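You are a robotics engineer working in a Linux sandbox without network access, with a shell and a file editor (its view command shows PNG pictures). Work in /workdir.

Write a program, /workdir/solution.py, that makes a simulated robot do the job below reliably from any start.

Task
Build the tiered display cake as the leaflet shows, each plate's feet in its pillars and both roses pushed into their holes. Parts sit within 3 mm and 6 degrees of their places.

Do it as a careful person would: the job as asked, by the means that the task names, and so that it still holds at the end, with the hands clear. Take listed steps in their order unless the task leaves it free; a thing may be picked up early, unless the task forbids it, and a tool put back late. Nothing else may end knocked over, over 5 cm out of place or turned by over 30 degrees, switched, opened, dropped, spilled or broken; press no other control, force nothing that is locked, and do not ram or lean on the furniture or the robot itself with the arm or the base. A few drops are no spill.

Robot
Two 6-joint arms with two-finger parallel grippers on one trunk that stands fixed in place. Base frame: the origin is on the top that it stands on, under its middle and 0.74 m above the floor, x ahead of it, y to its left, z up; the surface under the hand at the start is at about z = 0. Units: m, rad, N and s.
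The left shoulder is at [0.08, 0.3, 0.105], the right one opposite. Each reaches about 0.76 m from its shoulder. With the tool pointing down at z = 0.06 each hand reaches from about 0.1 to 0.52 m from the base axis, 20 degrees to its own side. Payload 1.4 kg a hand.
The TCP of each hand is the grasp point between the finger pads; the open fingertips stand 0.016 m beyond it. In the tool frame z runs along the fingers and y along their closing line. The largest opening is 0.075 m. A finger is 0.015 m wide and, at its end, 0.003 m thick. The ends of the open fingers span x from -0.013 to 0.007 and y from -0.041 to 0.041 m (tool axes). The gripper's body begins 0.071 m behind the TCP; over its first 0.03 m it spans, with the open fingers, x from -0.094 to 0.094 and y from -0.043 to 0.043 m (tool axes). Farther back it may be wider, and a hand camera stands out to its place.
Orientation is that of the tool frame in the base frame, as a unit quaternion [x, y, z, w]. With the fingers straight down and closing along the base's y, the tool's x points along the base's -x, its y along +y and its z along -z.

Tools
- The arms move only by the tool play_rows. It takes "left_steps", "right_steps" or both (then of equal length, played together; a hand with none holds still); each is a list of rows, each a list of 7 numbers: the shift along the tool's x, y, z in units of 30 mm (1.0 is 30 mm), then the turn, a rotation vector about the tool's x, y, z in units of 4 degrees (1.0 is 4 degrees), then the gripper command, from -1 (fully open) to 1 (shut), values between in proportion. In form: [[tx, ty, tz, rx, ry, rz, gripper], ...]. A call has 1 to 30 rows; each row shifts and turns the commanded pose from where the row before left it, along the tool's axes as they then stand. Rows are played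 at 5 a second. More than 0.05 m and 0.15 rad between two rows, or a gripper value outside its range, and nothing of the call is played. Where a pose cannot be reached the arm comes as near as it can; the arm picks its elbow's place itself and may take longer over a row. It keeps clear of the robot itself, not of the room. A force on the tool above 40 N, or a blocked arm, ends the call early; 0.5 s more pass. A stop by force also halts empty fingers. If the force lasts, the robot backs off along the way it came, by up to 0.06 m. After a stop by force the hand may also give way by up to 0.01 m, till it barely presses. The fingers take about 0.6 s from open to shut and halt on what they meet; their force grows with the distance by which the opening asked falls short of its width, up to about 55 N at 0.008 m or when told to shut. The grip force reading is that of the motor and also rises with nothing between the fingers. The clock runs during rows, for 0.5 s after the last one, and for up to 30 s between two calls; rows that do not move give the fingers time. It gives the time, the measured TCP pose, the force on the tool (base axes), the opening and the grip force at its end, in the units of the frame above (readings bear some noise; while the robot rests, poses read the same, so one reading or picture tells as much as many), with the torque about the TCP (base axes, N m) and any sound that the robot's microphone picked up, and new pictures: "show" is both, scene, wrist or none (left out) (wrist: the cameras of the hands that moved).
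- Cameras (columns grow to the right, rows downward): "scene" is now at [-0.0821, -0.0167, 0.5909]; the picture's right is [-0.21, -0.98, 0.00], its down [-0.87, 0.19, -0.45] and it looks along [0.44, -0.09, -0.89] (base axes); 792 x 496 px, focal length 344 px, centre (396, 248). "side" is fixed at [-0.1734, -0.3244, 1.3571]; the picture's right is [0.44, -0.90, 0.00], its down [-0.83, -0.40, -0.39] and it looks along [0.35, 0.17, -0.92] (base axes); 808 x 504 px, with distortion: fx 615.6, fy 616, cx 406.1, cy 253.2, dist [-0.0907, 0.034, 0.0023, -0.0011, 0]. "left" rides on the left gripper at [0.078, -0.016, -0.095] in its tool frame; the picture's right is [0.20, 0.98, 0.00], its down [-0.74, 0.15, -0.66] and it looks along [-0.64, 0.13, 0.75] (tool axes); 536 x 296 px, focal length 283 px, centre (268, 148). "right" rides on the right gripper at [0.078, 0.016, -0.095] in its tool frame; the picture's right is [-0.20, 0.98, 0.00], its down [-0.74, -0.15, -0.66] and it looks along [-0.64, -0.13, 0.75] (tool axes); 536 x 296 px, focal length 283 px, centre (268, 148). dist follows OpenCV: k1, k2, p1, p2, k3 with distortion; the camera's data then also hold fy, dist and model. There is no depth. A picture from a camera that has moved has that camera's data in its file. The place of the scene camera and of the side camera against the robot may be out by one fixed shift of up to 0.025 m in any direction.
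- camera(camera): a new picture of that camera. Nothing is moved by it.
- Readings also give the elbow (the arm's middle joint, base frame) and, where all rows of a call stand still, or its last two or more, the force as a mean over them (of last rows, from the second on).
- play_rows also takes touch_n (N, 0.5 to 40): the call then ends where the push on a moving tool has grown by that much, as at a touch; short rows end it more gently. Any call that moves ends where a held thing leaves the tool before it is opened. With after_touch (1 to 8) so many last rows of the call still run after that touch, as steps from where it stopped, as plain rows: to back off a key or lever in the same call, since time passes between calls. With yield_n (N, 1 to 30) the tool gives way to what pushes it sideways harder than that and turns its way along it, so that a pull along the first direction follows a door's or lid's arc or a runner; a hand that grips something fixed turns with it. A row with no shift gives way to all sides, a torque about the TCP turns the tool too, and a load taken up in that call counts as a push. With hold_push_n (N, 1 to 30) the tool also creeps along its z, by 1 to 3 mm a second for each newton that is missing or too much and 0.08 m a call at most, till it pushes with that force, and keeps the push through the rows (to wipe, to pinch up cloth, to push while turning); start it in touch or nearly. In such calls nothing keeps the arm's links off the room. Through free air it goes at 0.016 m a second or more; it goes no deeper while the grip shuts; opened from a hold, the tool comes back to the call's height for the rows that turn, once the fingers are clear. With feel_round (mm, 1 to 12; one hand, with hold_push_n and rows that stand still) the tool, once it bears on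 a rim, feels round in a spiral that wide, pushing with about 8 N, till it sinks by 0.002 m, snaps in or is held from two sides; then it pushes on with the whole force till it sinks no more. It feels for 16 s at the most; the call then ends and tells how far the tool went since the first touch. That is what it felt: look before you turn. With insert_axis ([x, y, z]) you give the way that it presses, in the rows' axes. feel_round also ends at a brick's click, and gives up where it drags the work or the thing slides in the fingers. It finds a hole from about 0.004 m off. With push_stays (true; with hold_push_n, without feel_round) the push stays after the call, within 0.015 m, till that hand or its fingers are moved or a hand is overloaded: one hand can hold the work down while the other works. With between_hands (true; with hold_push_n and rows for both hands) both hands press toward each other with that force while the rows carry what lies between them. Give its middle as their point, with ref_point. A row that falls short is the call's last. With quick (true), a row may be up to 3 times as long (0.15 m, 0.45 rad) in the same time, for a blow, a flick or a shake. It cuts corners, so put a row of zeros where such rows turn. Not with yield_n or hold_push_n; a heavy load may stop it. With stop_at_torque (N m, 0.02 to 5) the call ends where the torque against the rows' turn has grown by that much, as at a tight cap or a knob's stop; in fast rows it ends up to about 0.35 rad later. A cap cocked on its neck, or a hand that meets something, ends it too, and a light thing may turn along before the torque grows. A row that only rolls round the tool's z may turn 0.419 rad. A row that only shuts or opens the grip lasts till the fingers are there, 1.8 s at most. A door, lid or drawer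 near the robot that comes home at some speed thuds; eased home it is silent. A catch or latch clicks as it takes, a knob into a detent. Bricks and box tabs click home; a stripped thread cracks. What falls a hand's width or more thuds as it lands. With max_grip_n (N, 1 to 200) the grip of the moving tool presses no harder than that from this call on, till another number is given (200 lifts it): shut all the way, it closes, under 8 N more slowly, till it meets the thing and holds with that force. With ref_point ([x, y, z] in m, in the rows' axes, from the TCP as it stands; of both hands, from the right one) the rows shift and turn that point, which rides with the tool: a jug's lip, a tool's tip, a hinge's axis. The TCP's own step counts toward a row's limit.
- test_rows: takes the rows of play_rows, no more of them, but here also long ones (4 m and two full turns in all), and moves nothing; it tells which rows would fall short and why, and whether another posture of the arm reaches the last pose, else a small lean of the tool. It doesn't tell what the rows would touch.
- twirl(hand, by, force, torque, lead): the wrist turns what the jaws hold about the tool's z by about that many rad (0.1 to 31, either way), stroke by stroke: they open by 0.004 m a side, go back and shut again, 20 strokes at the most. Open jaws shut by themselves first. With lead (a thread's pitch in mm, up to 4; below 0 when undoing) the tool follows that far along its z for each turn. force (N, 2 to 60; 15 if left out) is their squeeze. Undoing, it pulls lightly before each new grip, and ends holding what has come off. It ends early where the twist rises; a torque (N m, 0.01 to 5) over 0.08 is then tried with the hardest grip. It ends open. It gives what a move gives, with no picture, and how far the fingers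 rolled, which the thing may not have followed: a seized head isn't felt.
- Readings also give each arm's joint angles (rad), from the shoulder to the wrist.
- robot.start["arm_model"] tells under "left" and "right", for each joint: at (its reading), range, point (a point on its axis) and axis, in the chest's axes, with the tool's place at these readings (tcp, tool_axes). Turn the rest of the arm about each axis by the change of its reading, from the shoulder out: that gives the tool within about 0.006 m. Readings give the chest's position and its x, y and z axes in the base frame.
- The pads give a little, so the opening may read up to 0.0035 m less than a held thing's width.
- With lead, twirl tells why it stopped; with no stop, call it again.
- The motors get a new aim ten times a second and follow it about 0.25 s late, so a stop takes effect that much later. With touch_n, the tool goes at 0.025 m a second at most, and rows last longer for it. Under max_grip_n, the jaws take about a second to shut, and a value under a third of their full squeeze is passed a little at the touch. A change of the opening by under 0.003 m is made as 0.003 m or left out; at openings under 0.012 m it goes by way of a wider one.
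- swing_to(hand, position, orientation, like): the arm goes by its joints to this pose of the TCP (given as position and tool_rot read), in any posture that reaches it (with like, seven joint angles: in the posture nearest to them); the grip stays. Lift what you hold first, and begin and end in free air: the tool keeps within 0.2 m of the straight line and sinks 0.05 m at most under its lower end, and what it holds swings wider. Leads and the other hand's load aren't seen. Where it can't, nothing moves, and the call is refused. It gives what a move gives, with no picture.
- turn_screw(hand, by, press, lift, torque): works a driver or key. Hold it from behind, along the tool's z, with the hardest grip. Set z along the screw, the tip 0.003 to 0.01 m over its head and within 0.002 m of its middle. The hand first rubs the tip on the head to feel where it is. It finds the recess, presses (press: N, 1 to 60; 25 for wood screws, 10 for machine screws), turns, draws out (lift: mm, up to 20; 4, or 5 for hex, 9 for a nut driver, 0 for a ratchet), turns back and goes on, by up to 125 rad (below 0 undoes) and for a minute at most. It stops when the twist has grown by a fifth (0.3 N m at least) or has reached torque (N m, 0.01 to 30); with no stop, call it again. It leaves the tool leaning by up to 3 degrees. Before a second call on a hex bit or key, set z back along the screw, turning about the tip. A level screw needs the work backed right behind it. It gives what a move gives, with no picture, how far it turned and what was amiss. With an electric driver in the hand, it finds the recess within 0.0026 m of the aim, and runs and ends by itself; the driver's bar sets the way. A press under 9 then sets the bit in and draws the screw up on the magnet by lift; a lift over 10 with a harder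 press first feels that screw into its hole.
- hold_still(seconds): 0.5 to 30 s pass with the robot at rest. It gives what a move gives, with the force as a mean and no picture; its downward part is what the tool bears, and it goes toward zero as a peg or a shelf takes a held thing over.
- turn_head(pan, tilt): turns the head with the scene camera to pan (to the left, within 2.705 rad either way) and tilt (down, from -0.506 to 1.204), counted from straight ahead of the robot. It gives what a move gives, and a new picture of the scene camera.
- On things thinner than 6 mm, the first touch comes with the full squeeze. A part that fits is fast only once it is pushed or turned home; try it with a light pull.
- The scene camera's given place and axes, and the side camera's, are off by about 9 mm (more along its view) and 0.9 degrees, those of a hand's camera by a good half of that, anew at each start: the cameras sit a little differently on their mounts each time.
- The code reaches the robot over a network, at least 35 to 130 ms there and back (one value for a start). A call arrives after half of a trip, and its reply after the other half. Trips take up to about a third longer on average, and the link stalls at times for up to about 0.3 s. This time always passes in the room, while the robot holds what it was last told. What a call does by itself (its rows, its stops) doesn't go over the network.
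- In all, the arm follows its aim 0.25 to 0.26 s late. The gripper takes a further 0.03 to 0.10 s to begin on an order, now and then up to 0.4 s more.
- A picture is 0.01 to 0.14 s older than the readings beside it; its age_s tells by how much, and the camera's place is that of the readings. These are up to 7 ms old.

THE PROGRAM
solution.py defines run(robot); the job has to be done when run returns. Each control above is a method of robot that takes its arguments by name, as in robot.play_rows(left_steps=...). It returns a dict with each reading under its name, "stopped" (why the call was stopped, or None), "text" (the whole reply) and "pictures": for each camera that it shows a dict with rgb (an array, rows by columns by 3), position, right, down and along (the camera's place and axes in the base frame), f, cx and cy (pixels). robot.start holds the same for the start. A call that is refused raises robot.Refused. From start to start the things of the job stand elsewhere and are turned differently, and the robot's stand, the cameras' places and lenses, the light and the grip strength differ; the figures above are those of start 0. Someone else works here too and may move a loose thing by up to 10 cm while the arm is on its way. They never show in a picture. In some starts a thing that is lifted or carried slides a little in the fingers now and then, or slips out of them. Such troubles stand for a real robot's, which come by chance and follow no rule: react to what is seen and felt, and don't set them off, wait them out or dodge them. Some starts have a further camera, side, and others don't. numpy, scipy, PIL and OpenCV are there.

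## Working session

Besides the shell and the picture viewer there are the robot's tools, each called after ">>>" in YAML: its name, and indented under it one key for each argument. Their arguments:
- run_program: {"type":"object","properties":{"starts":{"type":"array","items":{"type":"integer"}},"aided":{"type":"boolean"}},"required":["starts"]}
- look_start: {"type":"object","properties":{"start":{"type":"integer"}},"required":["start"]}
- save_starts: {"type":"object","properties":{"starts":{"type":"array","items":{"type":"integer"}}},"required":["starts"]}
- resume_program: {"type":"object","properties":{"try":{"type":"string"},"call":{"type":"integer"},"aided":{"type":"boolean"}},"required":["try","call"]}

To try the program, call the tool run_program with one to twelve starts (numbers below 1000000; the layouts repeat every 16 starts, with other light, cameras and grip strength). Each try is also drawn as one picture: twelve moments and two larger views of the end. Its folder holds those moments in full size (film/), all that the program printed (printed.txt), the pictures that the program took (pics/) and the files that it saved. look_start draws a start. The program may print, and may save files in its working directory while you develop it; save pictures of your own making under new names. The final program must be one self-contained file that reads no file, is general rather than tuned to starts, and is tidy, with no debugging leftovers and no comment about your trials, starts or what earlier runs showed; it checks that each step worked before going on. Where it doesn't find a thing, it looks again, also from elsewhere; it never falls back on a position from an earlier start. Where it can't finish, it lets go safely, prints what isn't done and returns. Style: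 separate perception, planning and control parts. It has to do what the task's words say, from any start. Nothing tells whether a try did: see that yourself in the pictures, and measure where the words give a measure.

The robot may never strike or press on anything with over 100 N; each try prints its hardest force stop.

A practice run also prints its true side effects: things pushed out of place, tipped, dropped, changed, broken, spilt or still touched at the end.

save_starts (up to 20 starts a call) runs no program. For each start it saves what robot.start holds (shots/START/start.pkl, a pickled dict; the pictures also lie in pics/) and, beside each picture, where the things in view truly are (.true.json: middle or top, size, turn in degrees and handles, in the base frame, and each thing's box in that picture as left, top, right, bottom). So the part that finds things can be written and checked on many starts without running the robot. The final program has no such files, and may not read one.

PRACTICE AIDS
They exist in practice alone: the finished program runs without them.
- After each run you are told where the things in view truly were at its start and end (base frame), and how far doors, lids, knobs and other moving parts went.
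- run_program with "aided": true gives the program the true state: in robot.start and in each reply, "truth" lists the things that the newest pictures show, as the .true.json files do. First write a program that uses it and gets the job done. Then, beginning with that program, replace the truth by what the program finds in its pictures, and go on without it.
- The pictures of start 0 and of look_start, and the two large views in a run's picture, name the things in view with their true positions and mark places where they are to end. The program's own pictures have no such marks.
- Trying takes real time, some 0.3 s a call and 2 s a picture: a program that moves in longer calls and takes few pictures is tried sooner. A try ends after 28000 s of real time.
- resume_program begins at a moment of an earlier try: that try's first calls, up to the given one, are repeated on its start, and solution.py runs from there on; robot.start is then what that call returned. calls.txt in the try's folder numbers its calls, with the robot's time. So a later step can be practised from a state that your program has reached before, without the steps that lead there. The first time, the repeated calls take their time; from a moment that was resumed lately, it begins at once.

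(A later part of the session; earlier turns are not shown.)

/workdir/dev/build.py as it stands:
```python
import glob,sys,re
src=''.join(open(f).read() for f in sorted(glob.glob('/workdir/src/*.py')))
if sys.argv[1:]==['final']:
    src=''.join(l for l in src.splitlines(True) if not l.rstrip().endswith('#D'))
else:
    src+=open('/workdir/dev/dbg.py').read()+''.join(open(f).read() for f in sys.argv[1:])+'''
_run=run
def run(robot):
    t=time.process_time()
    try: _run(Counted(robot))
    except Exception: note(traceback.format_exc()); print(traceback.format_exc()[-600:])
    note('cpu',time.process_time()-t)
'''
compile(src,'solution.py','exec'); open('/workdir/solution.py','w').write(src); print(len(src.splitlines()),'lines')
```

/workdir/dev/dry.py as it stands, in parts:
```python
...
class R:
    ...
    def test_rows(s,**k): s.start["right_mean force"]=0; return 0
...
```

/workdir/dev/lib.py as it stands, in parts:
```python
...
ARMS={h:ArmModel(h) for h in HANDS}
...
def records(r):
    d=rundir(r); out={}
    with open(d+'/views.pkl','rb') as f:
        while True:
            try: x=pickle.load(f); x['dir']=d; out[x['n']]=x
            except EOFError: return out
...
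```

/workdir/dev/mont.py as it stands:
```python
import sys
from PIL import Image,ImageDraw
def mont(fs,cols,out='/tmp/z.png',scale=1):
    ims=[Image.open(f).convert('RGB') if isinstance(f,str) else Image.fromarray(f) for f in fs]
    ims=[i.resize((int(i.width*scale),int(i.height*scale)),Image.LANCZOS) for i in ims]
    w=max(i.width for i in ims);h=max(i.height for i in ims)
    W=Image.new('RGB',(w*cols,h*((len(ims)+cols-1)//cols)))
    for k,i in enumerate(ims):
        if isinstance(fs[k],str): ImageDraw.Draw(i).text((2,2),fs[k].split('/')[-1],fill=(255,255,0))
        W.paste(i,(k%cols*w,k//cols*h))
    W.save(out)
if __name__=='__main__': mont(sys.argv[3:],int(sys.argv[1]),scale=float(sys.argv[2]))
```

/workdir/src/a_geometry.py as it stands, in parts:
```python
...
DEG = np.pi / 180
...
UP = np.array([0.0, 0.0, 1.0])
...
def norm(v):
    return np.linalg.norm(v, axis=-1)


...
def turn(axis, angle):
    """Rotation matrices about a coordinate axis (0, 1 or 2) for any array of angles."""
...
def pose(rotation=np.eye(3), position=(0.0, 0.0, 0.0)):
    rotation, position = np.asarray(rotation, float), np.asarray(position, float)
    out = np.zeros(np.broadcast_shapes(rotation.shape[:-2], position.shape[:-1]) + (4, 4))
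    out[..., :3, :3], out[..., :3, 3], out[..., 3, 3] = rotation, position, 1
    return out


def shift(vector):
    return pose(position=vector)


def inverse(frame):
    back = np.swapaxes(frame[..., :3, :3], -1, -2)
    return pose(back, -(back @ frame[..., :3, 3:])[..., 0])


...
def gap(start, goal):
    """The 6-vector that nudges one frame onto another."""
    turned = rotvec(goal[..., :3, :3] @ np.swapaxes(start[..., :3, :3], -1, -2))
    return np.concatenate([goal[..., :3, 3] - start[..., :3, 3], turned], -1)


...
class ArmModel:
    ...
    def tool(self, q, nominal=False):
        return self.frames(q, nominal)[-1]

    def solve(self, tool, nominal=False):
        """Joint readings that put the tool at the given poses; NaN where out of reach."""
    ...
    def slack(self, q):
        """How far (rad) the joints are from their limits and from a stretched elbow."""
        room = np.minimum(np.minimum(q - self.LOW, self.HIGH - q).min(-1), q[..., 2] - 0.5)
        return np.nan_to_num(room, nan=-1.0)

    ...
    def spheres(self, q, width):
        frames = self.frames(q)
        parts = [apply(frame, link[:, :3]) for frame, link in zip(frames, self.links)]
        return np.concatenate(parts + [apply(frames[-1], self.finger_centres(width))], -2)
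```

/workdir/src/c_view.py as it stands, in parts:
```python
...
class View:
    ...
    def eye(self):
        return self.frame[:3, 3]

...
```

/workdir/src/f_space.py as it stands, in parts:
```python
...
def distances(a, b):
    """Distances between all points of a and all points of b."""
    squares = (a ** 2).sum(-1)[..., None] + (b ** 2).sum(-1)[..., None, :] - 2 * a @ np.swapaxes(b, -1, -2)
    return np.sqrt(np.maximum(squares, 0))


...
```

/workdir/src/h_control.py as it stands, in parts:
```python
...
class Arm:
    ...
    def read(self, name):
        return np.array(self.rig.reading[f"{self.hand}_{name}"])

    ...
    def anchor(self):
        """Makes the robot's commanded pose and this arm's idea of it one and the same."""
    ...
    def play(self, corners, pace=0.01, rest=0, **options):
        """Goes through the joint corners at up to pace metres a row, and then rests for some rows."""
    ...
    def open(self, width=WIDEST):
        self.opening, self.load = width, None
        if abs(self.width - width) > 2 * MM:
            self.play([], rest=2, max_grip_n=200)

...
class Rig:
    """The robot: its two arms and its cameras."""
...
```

```bash
cd /workdir && cat dev/lib.py dev/show.py dev/x2.py && cat runs/008_start10/log.txt | cut -c1-400 | tail -40; ls runs/008_start10
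```

```text
import glob,pickle,sys,time,json
sys.path.insert(0,'/workdir/dev')
for _f in sorted(glob.glob('/workdir/src/*.py')): exec(compile(open(_f).read(),_f,'exec'))
np.set_printoptions(precision=3,suppress=True,linewidth=200)
from mont import mont
def draw(view,things,s=2,others=(),mask=False,crop=None):
    im=cv2.resize(view.rgb,None,fx=s,fy=s,interpolation=cv2.INTER_CUBIC)
    if mask:
        v,u=np.mgrid[0:view.size[1]:2,0:view.size[0]:2]; h=view.bulk.hides(view.eye,view.eye+view.rays(np.c_[u.ravel(),v.ravel()])*2).reshape(u.shape)
        for c in cv2.findContours(h.astype('uint8'),cv2.RETR_LIST,cv2.CHAIN_APPROX_SIMPLE)[0]: cv2.polylines(im,[c*2*s],True,(255,0,255))
    for t in things:
        o=Outline(t,view,[x for x in list(things)+list(others) if x is not t])
        if not len(o.points): continue
        m,p=o.measure(2)
        for px,q in zip(o.pixels,p*np.exp(-.5*m*m)): cv2.circle(im,tuple(np.rint(((px+.5)*s-.5)*16).astype(int)),12,(0,0,255) if q>.3 else (255,0,0),-1,cv2.LINE_AA,4)
        cv2.putText(im,f'{t.name} {t.score:.2f}',tuple((view.project(t.centre)*s+[10,10]).astype(int)),0,.45,(0,255,255))
    if crop:
        c=(view.project(things[0].centre)*s); im=cv2.getRectSubPix(im,(crop*s,crop*s),tuple(map(float,np.rint(c)+.5)))
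    return im
def picframe(p): return pose(Rotation.from_matrix(np.c_[p['right'],p['down'],p['along']]).as_matrix(),p['position'])
ARMS={h:ArmModel(h) for h in HANDS}
def logview(l,C=None):
    o=l['last']; v=View(l['pic'],picframe(l['pic']),None)
    A={h:ArmModel(h) for h in HANDS}
    if C is not None:
        A[l['cam']].base=C@inverse(v.frame)@A[l['cam']].base; v.frame=C
    v.bulk=Bulk([(A[h],A[h].joints(o[h+'_joint angles']),o[h+'_width']) for h in HANDS]); return v
def bundle(pairs,fixed={},pose_sig=(.01,.1),others=lambda t,v:()):
    """pairs: (thing, view). Solves dr,dz per circle. fixed: {(r,z):(fix_r,fix_z)}"""
    keys={};blocks=[]
    for t,v in pairs:
        o=Outline(t,v,others(t,v)); 
        if len(o.points)<12: continue
        m,p=o.measure(3); P=apply(inverse(t.frame),o.points); sh=t.shape
        d=np.abs(norm(P[:,None,:2]-sh.origins[:,:2])-sh.start)+np.abs(P[:,None,2]-sh.origins[:,2]); c=d.argmin(1); ok=d.min(1)<1e-6
        loc=(o.points-v.eye)@v.frame[:3,:3]; sl=v.focal*np.c_[o.normals,-(o.normals*loc[:,:2]).sum(1)/loc[:,2]]/loc[:,2:]@v.frame[:3,:3].T
        A=np.c_[sl,np.cross(o.points-t.frame[:3,3],sl)]; B=np.zeros((len(A),80)); sl=sl@t.frame[:3,:3]
        for i in np.where(ok)[0]:
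            og=sh.origins[c[i]]; k=(round(sh.start[c[i]]*1e3,1),round(og[2]*1e3,1)); j=keys.setdefault(k,len(keys))
            B[i,2+2*j]=sl[i]@unit((P[i]-og)*[1,1,0])*MM; B[i,3+2*j]=sl[i,2]*MM; B[i,int(og[2]<0)]=sl[i]@(np.sign(og)*[1,1,0])*MM
        blocks.append((A[ok],B[ok],m[ok],p[ok]))
    left=[b[2] for b in blocks]
    for sc in (2,1,.7,.7):
        H=np.eye(80)*.05; g=np.zeros(80)
        for k,f in fixed.items():
            for a in (0,1):
                if f[a] and k in keys: H[2+2*keys[k]+a,2+2*keys[k]+a]=1e9
        S=[]
        for (A,B,m,p),l in zip(blocks,left):
            w=p/(1+(l/sc)**2); Ai=np.linalg.inv(A.T@(w[:,None]*A)+np.diag(np.repeat(1/np.array(pose_sig)**2,3))); AB=A.T@(w[:,None]*B)
            H+=B.T@(w[:,None]*B)-AB.T@Ai@AB; g+=B.T@(w*m)-AB.T@Ai@A.T@(w*m); S.append((w,Ai))
        x=np.linalg.solve(H,g); left=[m-B@x-A@Ai@A.T@(w*(m-B@x)) for (A,B,m,p),(w,Ai) in zip(blocks,S)]
    sd=np.sqrt(np.diag(np.linalg.inv(H))); Ball=np.concatenate([b[1] for b in blocks]); l=np.concatenate(left); p=np.concatenate([b[3] for b in blocks])
    print('views',len(blocks),'holes %+.2f±%.2f feet %+.2f±%.2f'%(x[0],sd[0],x[1],sd[1]))
    for k,j in sorted(keys.items(),key=lambda a:a[0][::-1]):
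        s=Ball[:,2+2*j]!=0; print('  (%5.1f,%5.1f) -> r %.2f±%.2f z %.2f±%.2f  n %d plain %.2f med %.2f'%(*k,k[0]+x[2+2*j],sd[2+2*j],k[1]+x[3+2*j],sd[3+2*j],s.sum(),p[s].mean(),np.median(abs(l[s]))))
def truth_of(s):
    T=[]
    for f in glob.glob(f'/workdir/shots/{s%16}/pics/*.true.json'):
        for t in json.load(open(f))['things']:
            if not any(t['centre']==u['centre'] for u in T): T.append(t)
    return T
SH={k:v for k,v in list(globals().items()) if isinstance(v,Shape)}|{'S0':STANDS[MIDDLE],'S1':STANDS[TOP]}
def note(*a,**k): pass
def true_near(p): return ''
def rundir(r): return sorted(glob.glob(f'/workdir/runs/*{r}'))[-1]
def records(r):
    d=rundir(r); out={}
    with open(d+'/views.pkl','rb') as f:
        while True:
            try: x=pickle.load(f); x['dir']=d; out[x['n']]=x
            except EOFError: return out
def unpack(L): return [Thing(SH[k],f,n,s) for k,f,n,s in L if k]
def recview(x):
    b=Bulk.__new__(Bulk); b.__dict__.update(x['bulk'])
    if 'png' in x: rgb=cv2.imdecode(x['png'],1)
    else:
        calls=[int(l.split()[0]) for l in open(x['dir']+'/calls.txt') if 'camera' in l]
        files=sorted([f for f in glob.glob(x['dir']+'/pics/*.png') if '/000_' not in f],key=lambda f:int(f.split('/')[-1].split('_')[0]))
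        rgb=cv2.imread(files[calls.index(x['call'])])[...,::-1].copy()
    return View(dict(rgb=rgb,f=x['f'],cx=x['middle'][0]+.5,cy=x['middle'][1]+.5),x['frame'],b,x['balance'])
exec(open('/workdir/dev/lib.py').read())
a=[x for x in sys.argv[2:] if '=' not in x]; o=dict(x.split('=') for x in sys.argv[2:] if '=' in x)
R=records(sys.argv[1]); ims=[]
for n in a:
    for k in ([int(n)] if n.isdigit() else [k for k in R if R[k]['tag']==n]):
        x=R[k]; im=draw(recview(x),[] if 'raw' in o else unpack(x['things']),int(o.get('s',2)),unpack(x['others']),'mask' in o,int(o.get('crop',0))); cv2.putText(im,f"{k} {x['tag']} {x['cam']}",(3,14),0,.5,(255,255,0)); ims.append(im)
mont(ims,int(o.get('cols',2)),scale=float(o.get('z',1)))

def setup(robot):
    rig=Rig(robot); b=Bench(rig)
    for arm in rig.arms: arm.anchor()
    b.overview()
    for arm in rig.arms: b.park(arm)
    b.calibrate()
    b.find_tiers(); b.park(rig.right)
    v=b.overview(); b.take_stock(v,1.0)
    b.floor=0
    return rig,b
def run(robot):
    rig,b=setup(robot); arm,obs=rig.left,rig.right
    for name,spot,hole in (('tall pillar',[.398,.38,.03],1),('red rose',[.175,.161,.02],4)):
        v=b.watch(arm,np.array(spot),(.2,.23),(60,75,85),dislike=lambda d:-2*d[:,2],ignored=b.loose)
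        part=min(b.take_stock(v,.34),key=lambda p:norm(p.centre-spot)); note(part,true_near(part.centre))
        v2=b.watch(arm,part.centre,(.16,.2),(30,40),ignored=[part])
        p2=explain_patch([v,v2],v.project(part.centre),[part.shape],b.besides(part),0.); note('two',p2,view=[v,v2],things=[p2])
        b.loose[b.loose.index(part)]=part=p2
        seat=b.tiers[BOTTOM].frame@shift(BOTTOM.holes[hole]); t=time.process_time()
        pros={}
        for h in holds_for(part.shape):
            m=h.on_top and abs(h.lean)<1.1 and plan_seating(b.space(arm,alone=True,width=h.diameter+.008),seat,Thing(part.shape,inverse(h.tools(0.))))
            pros[h]=m.cost if m else np.inf
        note([(round(h.lean/DEG),round(float(c),1)) for h,c in pros.items() if c<99])
        m=plan_picking(lambda w:b.space(arm,[part],alone=True,width=w),part,pros); note(m.cost,m.hold,time.process_time()-t)
        arm.open(m.opening); b.go(arm,arm.model.solve(m.before())); arm.settle(m.before(),1e-3)
        v3=rig.look(arm); p3=fit(part,[v3,v,v2],resting_belief(part),b.besides(part)); note('hover',p3,view=v3,things=[p3])
        m.tool=shift(p3.at(UP*m.hold.height)-part.at(UP*m.hold.height))@m.tool
        arm.reach(m.before(.45)); arm.reach(m.tool); note('at',gap(arm.tool,m.tool))
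        w=arm.grip(30); note('grip',w,arm.read('grasp_force'))
        b.loose.remove(part); arm.load=p3.moved(inverse(arm.tool)); arm.glide(m.before(),rest=1)
        v=rig.look(arm); h=fit(arm.held,[v],near(arm.held.frame,.003,.1)); note('lifted',arm.held,h,true_near(h.centre),arm.width,view=v,things=[h])
        s=plan_seating(b.space(arm,alone=True,width=m.hold.diameter+.008,load=None),seat,arm.load)
        b.go(arm,arm.model.solve(s.before())); arm.settle(s.before())
        y=arm.tool[:3,1]
        vo=b.watch(obs,arm.held.at(UP*-.006),(.15,.18,.22),(15,25,35),dislike=lambda d:-abs(d@y))
        v=rig.look(arm)
        for x in(v,vo): c=fit(b.tiers[BOTTOM],[x],near(b.tiers[BOTTOM].frame,.002,.005),b.seated+[arm.held]); note('cake',c.score,gap(b.tiers[BOTTOM].frame,c.frame))
        for vs in([v],[vo],[v,vo]):
            h=fit(arm.held,vs,near(arm.held.frame,.003,.1),b.things); note('held',h,h.at(UP*h.shape.bottom),true_near(h.centre),view=vs if len(vs)>1 else None,things=[h])
        arm.load=h.moved(inverse(arm.tool)); s=plan_seating(b.space(arm,width=m.hold.diameter+.008,load=None),seat,arm.load)
        tip=arm.load.at(UP*h.shape.bottom)
        arm.reach(s.before(.45),point=tip); f0=arm.feel(); m0=arm.read('moment'); lead=arm.aim-arm.q; F=0; last=1
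        for k in range(26):
            z=arm.held.frame[2,3]-seat[2,3]
            if last-z<.0005: F+=2 if F<6 else 4
            if F>27: break
            last=z; q=arm.model.solve(shift(UP*(z-.0015))@s.tool)
            arm.play([q+lead+yielding(arm.model,q,seat[:3,3],-F*UP)],rest=3)
            note('push',F,(arm.held.frame[:3,3]-seat[:3,3])*1e3,gap(s.tool,arm.tool)[3:]/DEG,arm.read('mean force')-f0,arm.read('moment')-m0,arm.width)
        v=rig.look(obs); note('pushed',true_near(arm.held.centre),view=v,things=[arm.held])
        q=arm.q
        for F in (0,-2,-4):
            arm.play([q+yielding(arm.model,q,seat[:3,3],-F*UP)],rest=3); note('pull',F,(arm.held.frame[:3,3]-seat[:3,3])*1e3,arm.read('mean force')-f0)
        arm.play([q+yielding(arm.model,q,seat[:3,3],-4*UP)],rest=1); arm.play([q],rest=1)
        b.seated.append(replace(arm.load,frame=seat)); arm.open(m.hold.diameter+.01); arm.glide(s.before())
        v=rig.look(obs); note('done',true_near(seat[:3,3]+UP*.02),view=v,things=[b.seated[-1]])
        b.park(obs)
c119 pull -4 [ 4.2052 -0.5863 -0.7974] [-0.54 -0.62 -0.51] 
c124 done TRUE tall pillar [0.273, -0.013, 0.083] tilt 0 yaw 146.0  #32
c127 stock [<red rose [0.1877 0.1614 0.0274] tilt 54.1 az 176 s 0.69> <short pillar [0.212  0.2672 0.0072] tilt 93.5 az -85 s 0.80> <short pillar [0.2371 0.1443 0.0106] tilt 90.7 az -128 s 0.79> <short pillar [0.2529 0.0753 0.0078] tilt 90.8 az -141 s 0.55>]  #33
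c127 <red rose [0.1877 0.1614 0.0274] tilt 54.1 az 176 s 0.69> TRUE red sugar rose [0.175, 0.161, 0.019] tilt 0 yaw 126.0 
c129 two <red rose [0.1831 0.1616 0.0207] tilt 1.3 az 75 s 0.70>  #34 #35
c129 [(-40, 5.5) (-30, 6.7) (-20, 7.7) (-10, 9.1) (10, 9.9) (20, 9.3) (30, 9.1) (40, 8.3) (50, 6.9) (60, 5.3)] 
c129 4.845 Hold(height=0.011, diameter=0.033, lean=np.float64(-0.6981317007977318), pad=(-0.001, 0, 0.004), on_top=True) 0.182 
c131 !! play_rows None [left hand out of reach, approached as far as the arm can: row 23 (row 23: the arm would meet the robot's body; short by 0.009 m and 0.07 rad)] 
c132 !! play_rows None [left hand out of reach, approached as far as the arm can: row 1 (row 1: the arm would meet the robot's body; short by 0.005 m and 0.035 rad)] 
c133 !! play_rows None [left hand out of reach, approached as far as the arm can: row 1 (row 1: the arm would meet the robot's body; short by 0.005 m and 0.035 rad)] 
c134 !! play_rows None [left hand out of reach, approached as far as the arm can: row 1 (row 1: the arm would meet the robot's body; short by 0.005 m and 0.035 rad)] 
c135 !! play_rows None [left hand out of reach, approached as far as the arm can: row 1 (row 1: the arm would meet the robot's body; short by 0.004 m and 0.035 rad)] 
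c136 !! play_rows None [left hand out of reach, approached as far as the arm can: row 1 (row 1: the arm would meet the robot's body; short by 0.005 m and 0.035 rad)] 
c137 hover <red rose [0.1826 0.1597 0.0221] tilt 2.2 az 69 s 0.68>  #36
c138 !! play_rows None [left hand out of reach, approached as far as the arm can: row 8 (row 8: the arm would meet the robot's body; short by 0.006 m and 0.035 rad)] 
c139 !! play_rows None [left hand out of reach, approached as far as the arm can: row 1 (row 1: the arm would meet the robot's body; short by 0.005 m and 0.035 rad)] 
c139 at [-0.0081 -0.0526 -0.0619  0.159  -0.0578 -0.3036] 
c140 grip 0 0.0 
c141 !! play_rows None [left hand out of reach, approached as far as the arm can: row 9 (row 9: joint 4 at its end (1 is at the shoulder); short by 0.009 m and 0.035 rad)] 
c142 lifted <red rose [0.1915 0.1994 0.0742] tilt 10.0 az 79 s 0.68> <red rose [0.1925 0.1999 0.074 ] tilt 10.5 az 75 s 0.04> TRUE red sugar rose [0.175, 0.161, 0.019] tilt 0 yaw 126.0 0  #37
c147 cake 0.7237 [ 0.0011 -0.0041  0.0028  0.0019  0.0005  0.    ] 
c147 cake 0 [0. 0. 0. 0. 0. 0.] 
c147 held <red rose [0.4312 0.2013 0.207 ] tilt 19.0 az 86 s 0.05> [0.4307 0.1953 0.1895] TRUE leaflet [0.561, 0.204, 0.133] tilt 0 yaw -89.0 
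c147 held <red rose [0.4304 0.2013 0.2061] tilt 19.1 az 86 s 0.01> [0.43   0.1953 0.1887] TRUE leaflet [0.561, 0.204, 0.133] tilt 0 yaw -89.0 
c147 held <red rose [0.4305 0.2015 0.2065] tilt 19.1 az 87 s 0.01> [0.4302 0.1955 0.189 ] TRUE leaflet [0.561, 0.204, 0.133] tilt 0 yaw -89.0  #38 #39
c148 !! play_rows None [left hand out of reach, approached as far as the arm can: row 19 (row 19: joint 4 at its end (1 is at the shoulder); short by 0.008 m and 0.017 rad)] 
c152 !! play_rows None [left hand out of reach, approached as far as the arm can: row 2 (row 2: the arm would meet the other arm; short by 0.005 m and 0.017 rad)] 
c152 Traceback (most recent call last):
  File "solution.py", line 1380, in run
    try: _run(Counted(robot))
         ~~~~^^^^^^^^^^^^^^^^
  File "solution.py", line 1367, in run
    note('push',F,(arm.held.frame[:3,3]-seat[:3,3])*1e3,gap(s.tool,arm.tool)[3:]/DEG,arm.read('mean force')-f0,arm.read('moment')-m0,arm.width)
                                                                                     ~~~~~~~~^^^^^^^^^^^^^^
  File "solution.py", line 1023, in read
    return np.array(self.rig.reading[f"{self.hand}_{name}"])
                    ~~~~~~~~~~~~~~~~^^^^^^^^^^^^^^^^^^^^^^^
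KeyError: 'left_mean force'
 
c152 cpu 38.02 
calls.txt
film
film.png
log.txt
pics
printed.txt
solution.py
views.pkl
```

View /workdir/start0/pics/000_scene.png

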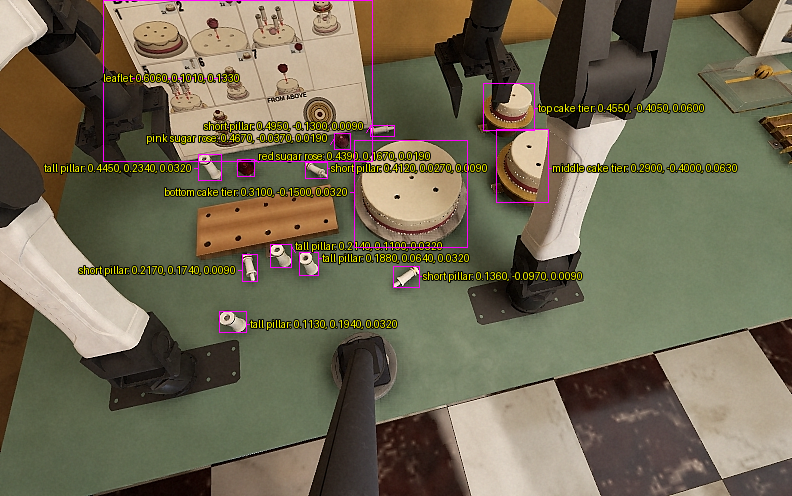

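View /workdir/start0/pics/000_side.png

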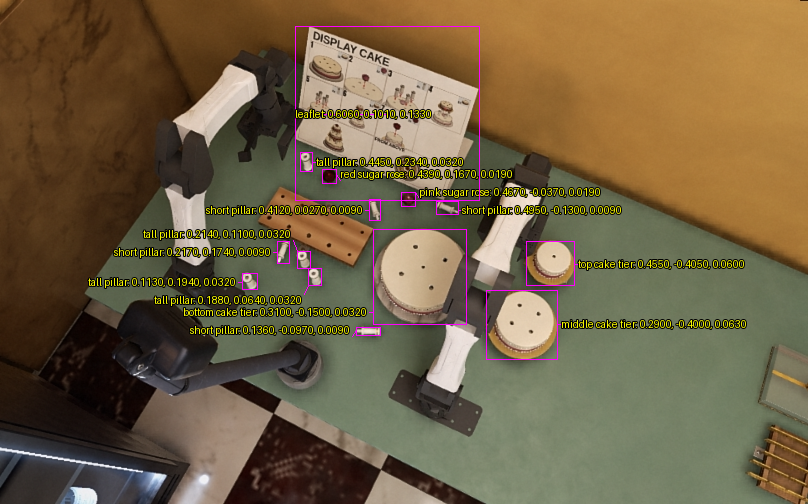

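```bash
cd /workdir && cat > /tmp/a.py <<'E'
exec(open('/workdir/dev/lib.py').read())
R=records('008_start10')
for n in (34,35,36,37,38,39):
    x=R[n]; print(n,x['tag'],x['call'],x['cam'],np.degrees(x['q'][0]),np.degrees(x['q'][1]))
    m=ARMS['left']; q=x['q'][0]; S=m.spheres(q,x['widths'][0]); print('  tool',m.tool(q)[:3,3],m.tool(q)[:3,2],m.tool(q)[:3,0])
    d=norm(S[:,:2])-m.radii; k=d.argmin(); print('  to pole axis',d[k],m.group[k],S[k])
    own=m.group<2; D=distances(S[m.group>2],S[own])-m.radii[own]-m.radii[m.group>2][:,None]; i,j=np.unravel_index(D.argmin(),D.shape); print('  own',D.min(),m.group[m.group>2][i],S[m.group>2][i],m.group[own][j],S[own][j])
E
python3 /tmp/a.py; sed -n 128,140p runs/008_start10/calls.txt | cut -c1-300; python3 - <<'E'
import json
d=json.load(open('/workdir/shots/3/pics/000_scene.true.json')); print(d.keys()); 
for t in d['things'][:4]: print(t)
E
```

```text
34 two 127 left [-34.03    0.279 114.606  82.674 -12.364 -22.421] [-26.928 -35.882 102.761  68.149   6.804  -7.023]
  tool [0.163 0.168 0.111] [-0.364 -0.013 -0.931] [-0.918  0.171  0.357]
  to pole axis 0.17792483025777944 4 [0.118 0.156 0.244]
  own 0.059508803298527826 4 [0.122 0.178 0.243] 1 [0.077 0.288 0.25 ]
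35 two 129 left [-15.669 -16.213 127.567  77.602 -28.156  52.615] [-26.906 -35.867 102.758  68.135   6.789  -7.007]
  tool [0.175 0.218 0.095] [-0.26  -0.417 -0.871] [-0.444  0.852 -0.276]
  to pole axis 0.2503440137462424 0 [0.07  0.297 0.095]
  own 0.023849444425260942 4 [0.141 0.329 0.177] 1 [0.064 0.299 0.158]
36 hover 137 left [-94.923 -22.208 148.556  65.65   35.079  70.14 ] [-26.906 -35.867 102.758  68.135   6.789  -7.007]
  tool [0.18  0.19  0.073] [ 0.587  0.12  -0.8  ] [0.786 0.153 0.599]
  to pole axis 0.06629697805470519 3 [0.043 0.098 0.166]
  own 0.02272889433263112 5 [0.089 0.207 0.082] 0 [0.059 0.29  0.095]
37 lifted 142 left [-72.994 -43.749 138.855  87.364  28.249  63.199] [-26.863 -35.876 102.761  68.138   6.758  -6.977]
  tool [0.185 0.277 0.133] [ 0.442  0.175 -0.88 ] [0.625 0.643 0.442]
  to pole axis 0.14716195778372648 3 [0.104 0.157 0.257]
  own 0.021684671256465397 4 [0.081 0.233 0.161] 0 [0.063 0.29  0.095]
38 held 147 left [-17.726   2.244  78.728  83.479  13.043  99.459] [  41.615   27.085   72.542   28.229   41.238 -110.546]
  tool [0.399 0.275 0.251] [ 0.317  0.135 -0.939] [0.387 0.885 0.259]
  to pole axis 0.24998562498294158 0 [0.07  0.297 0.095]
  own 0.16825534146974522 4 [0.322 0.211 0.417] 1 [0.089 0.291 0.36 ]
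39 held 146 right [-17.726   2.244  78.728  83.479  13.043  99.459] [  41.615   27.085   72.542   28.229   41.238 -110.546]
  tool [0.399 0.275 0.251] [ 0.317  0.135 -0.939] [0.387 0.885 0.259]
  to pole axis 0.24998562498294158 0 [0.07  0.297 0.095]
  own 0.16825534146974522 4 [0.322 0.211 0.417] 1 [0.089 0.291 0.36 ]
128 264.6 s play_rows
129 264.7 s camera
130 266.3 s play_rows
131 271.6 s play_rows
132 272.6 s play_rows
133 273.3 s play_rows
134 274.1 s play_rows
135 274.9 s play_rows
136 275.6 s play_rows
137 275.7 s camera
138 278.0 s play_rows
139 278.8 s play_rows
140 281.7 s play_rows
dict_keys(['time_s', 'things'])
{'name': 'middle cake tier', 'centre': [0.29, -0.45, 0.063], 'size': [0.156, 0.156, 0.055], 'yaw': -90.0, 'tilt': 0, 'foot_top_z': [0.035, 0.09], 'box': [523, 146, 612, 209]}
{'name': 'top cake tier', 'centre': [0.455, -0.455, 0.06], 'size': [0.11, 0.11, 0.049], 'yaw': -90.0, 'tilt': 0, 'foot_top_z': [0.035, 0.084], 'box': [502, 92, 537, 137]}
{'name': 'tall pillar', 'centre': [0.125, -0.009, 0.032], 'size': [0.022, 0.022, 0.063], 'yaw': -15.0, 'tilt': 0, 'foot_top_z': [0.0, 0.063], 'box': [344, 308, 362, 334]}
{'name': 'short pillar', 'centre': [0.358, 0.223, 0.009], 'size': [0.018, 0.018, 0.053], 'yaw': -100.0, 'tilt': 91, 'foot_top_z': [0.0, 0.018], 'box': [192, 228, 205, 257]}
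```

```bash
cd /workdir && cat > dev/x3.py <<'E'

def rows_of(arm,qs):
    tools=arm.model.tool(np.vstack([[arm.aim],qs]),nominal=True)
    steps=gap(np.eye(4),inverse(tools[:-1])@tools[1:])/np.repeat([0.03,4*DEG],3)
    return np.c_[steps,np.full(len(steps),-1.)].round(9).tolist()
def run(robot):
    rig=Rig(robot); L,Rr=rig.arms; rg=np.random.default_rng(1); out=[]
    for arm in rig.arms: arm.anchor()
    for arm in rig.arms:
        s=arm.model.side; arm.play([arm.model.solve(pose(turn(2,0.3*s)@turn(1,135*DEG),[0.25,0.38*s,0.27]),nominal=True)],.03,rest=1)
    def rq(m,n):
        q=rg.uniform(m.LOW+[.1,.1,.6,.1,.1,.1],m.HIGH-.1,(n,6)); q[:,4]*=.75; S=m.spheres(q,.03); return q[(S[:,m.group>0,2]-m.radii[m.group>0]).min(1)>0]
    def dp(m,q): return (norm(m.spheres(q,.03)[...,:2])-m.radii).min(-1)
    def ask(kind,ql,qr):
        k={}
        if ql is not None: k['left_steps']=rows_of(L,ql)
        if qr is not None: k['right_steps']=rows_of(Rr,qr)
        try: t=robot.r.test_rows(**k)['text']
        except robot.Refused as e: t='REFUSED '+str(e)
        out.append((kind,ql,qr,t))
    for arm in rig.arms:
        m=arm.model; q=rq(m,20000); d=dp(m,q); n=0
        for a in q[(d>.1)&(d<.12)]:
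            way=[a]
            for i in range(20):
                g=(dp(m,way[-1]+1e-3*np.eye(6))-dp(m,way[-1]))/1e-3; way.append(way[-1]-.005*g/(g@g))
            qs=np.vstack([np.linspace(arm.aim,a,11)[1:-1],way])
            if m.slack(qs).min()<.05 or dp(m,qs[:9]).min()<.1: continue
            ask('body',*((qs,None) if arm is L else (None,qs))); n+=1
            if n>=70: break
    def da(q): return (distances(L.model.spheres(q[...,:6],.03),Rr.model.spheres(q[...,6:],.03))-L.model.radii-L.model.radii[:,None]).min((-1,-2))
    a,b=rq(L.model,12000)[:6000],rq(Rr.model,12000)[:6000]; q=np.c_[a,b]; d=np.concatenate([da(x) for x in np.split(q,20)]); n=0; home=np.r_[L.aim,Rr.aim]
    for a in q[(d>.05)&(d<.09)]:
        way=[a]
        for i in range(20):
            g=(da(way[-1]+1e-3*np.eye(12))-da(way[-1]))/1e-3; way.append(way[-1]-.006*g/(g@g))
        qs=np.vstack([np.linspace(home,a,11)[1:-1],way])
        if min(L.model.slack(qs[:,:6]).min(),L.model.slack(qs[:,6:]).min())<.05 or min(dp(L.model,qs[:,:6]).min(),dp(Rr.model,qs[:,6:]).min())<.1 or da(qs[:9]).min()<.05: continue
        ask('arms',qs[:,:6],qs[:,6:]); n+=1
        if n>=80: break
    n=0
    while n<120:
        p=rg.uniform([.25,-.1,.1],[.42,.1,.3]); Rs=Rotation.random(400,rg).as_matrix(); T=pose(Rs,p); ws=[]
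        for arm in rig.arms:
            W=arm.model.solve(T[:,None]@shift(np.linspace(-.06,0.0,21)[:,None]*UP)); W=W[(arm.model.slack(W).min(1)>.05)&(abs(W[...,4]).max(1)<1.2)]
            if len(W): ws.append(W[rg.integers(len(W))])
        if len(ws)<2: continue
        way=np.c_[ws[0],ws[1]]; qs=np.vstack([np.linspace(home,way[0],11)[1:-1],way])
        if da(qs[:10]).min()<.02 or min(dp(L.model,qs[:,:6]).min(),dp(Rr.model,qs[:,6:]).min())<.1: continue
        ask('hands',qs[:,:6],qs[:,6:]); n+=1
    pickle.dump((out,L.aim,Rr.aim),open('guard.pkl','wb'))
E
python3 dev/build.py dev/x3.py
```

```text
1374 lines
```

>>> run_program:
  starts: [10]

```text
start 10: the program ran to its end; ended at 39 s after 275 calls; force stops 0; side effects: none; picture: runs/009_start10/film.png
truly, at the start (base frame, m): middle cake tier middle [0.29, -0.3, 0.063], turned -90.0 degrees; top cake tier middle [0.455, -0.305, 0.06], turned -90.0 degrees; tall pillar middle [0.103, 0.061, 0.032], turned -42.0 degrees; short pillar middle [0.154, 0.433, 0.009], turned 15.0 degrees; tall pillar middle [0.408, 0.108, 0.011], turned -92.0 degrees; short pillar middle [0.203, 0.266, 0.009], turned 4.0 degrees; tall pillar middle [0.247, 0.08, 0.011], turned 126.0 degrees; short pillar middle [0.231, 0.144, 0.009], turned -39.0 degrees; tall pillar middle [0.398, 0.38, 0.032], turned -130.0 degrees; short pillar middle [0.316, 0.41, 0.009], turned -170.0 degrees; pink sugar rose middle [0.42, 0.166, 0.019], turned 85.0 degrees; red sugar rose middle [0.175, 0.161, 0.019], turned 126.0 degrees; leaflet middle [0.561, 0.204, 0.133], turned -89.0 degrees; bottom cake tier middle [0.31, -0.05, 0.032], turned -90.0 degrees
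truly, at the end (base frame, m): middle cake tier middle [0.29, -0.3, 0.063], turned -90.0 degrees; top cake tier middle [0.455, -0.305, 0.06], turned -90.0 degrees; tall pillar middle [0.103, 0.061, 0.032], turned -42.0 degrees; short pillar middle [0.154, 0.433, 0.009], turned 15.0 degrees; tall pillar middle [0.408, 0.108, 0.011], turned -92.0 degrees; short pillar middle [0.203, 0.266, 0.009], turned 4.0 degrees; tall pillar middle [0.247, 0.08, 0.011], turned 126.0 degrees; short pillar middle [0.231, 0.144, 0.009], turned -39.0 degrees; tall pillar middle [0.398, 0.38, 0.032], turned -130.0 degrees; short pillar middle [0.316, 0.41, 0.009], turned -170.0 degrees; pink sugar rose middle [0.42, 0.166, 0.019], turned 85.0 degrees; red sugar rose middle [0.175, 0.161, 0.019], turned 126.0 degrees; bottom cake tier middle [0.31, -0.05, 0.032], turned -90.0 degrees; leaflet middle [0.561, 0.204, 0.133], turned -89.0 degrees
```

```bash
cd /workdir && cat > /tmp/a.py <<'E'
exec(open('/workdir/dev/lib.py').read())
import re,collections
out,hl,hr=pickle.load(open('runs/009_start10/guard.pkl','rb'))
for i in (0,1,2,75,141,142,143,225,226,227,228): print(out[i][0],out[i][3][:600]);print()
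print(collections.Counter((o[0],tuple(re.findall(r'meet [\w\' ]+|joint \d|every row|REFUSED',o[3])[:1])) for o in out))
E
python3 /tmp/a.py
```

```text
body every row is in reach

body left hand would fall short: row 9, 10, 11, 12, 13, 14 (row 9: the arm would meet the robot's body; short by 0.014 m and 0.07 rad; another posture of the arm reaches the last pose)

body left hand would fall short: row 20, 21, 22, 23, 24, 25, 26, 27, 28, 29, 30 (row 20: the arm would meet the robot's body; short by 0.003 m and 0.035 rad; no clear posture reaches the last pose from here; it does with the tool turned by [0.07, -0.157, -0.192] rad about the base axes)

body every row is in reach

arms every row is in reach

arms every row is in reach

arms every row is in reach

hands every row is in reach

hands every row is in reach

hands every row is in reach

hands every row is in reach

Counter({('hands', ('every row',)): 120, ('body', ('every row',)): 91, ('body', ("meet the robot's body",)): 43, ('arms', ('every row',)): 8, ('body', ('meet the other arm',)): 4, ('arms', ('meet the other arm',)): 3, ('body', ()): 2})
```

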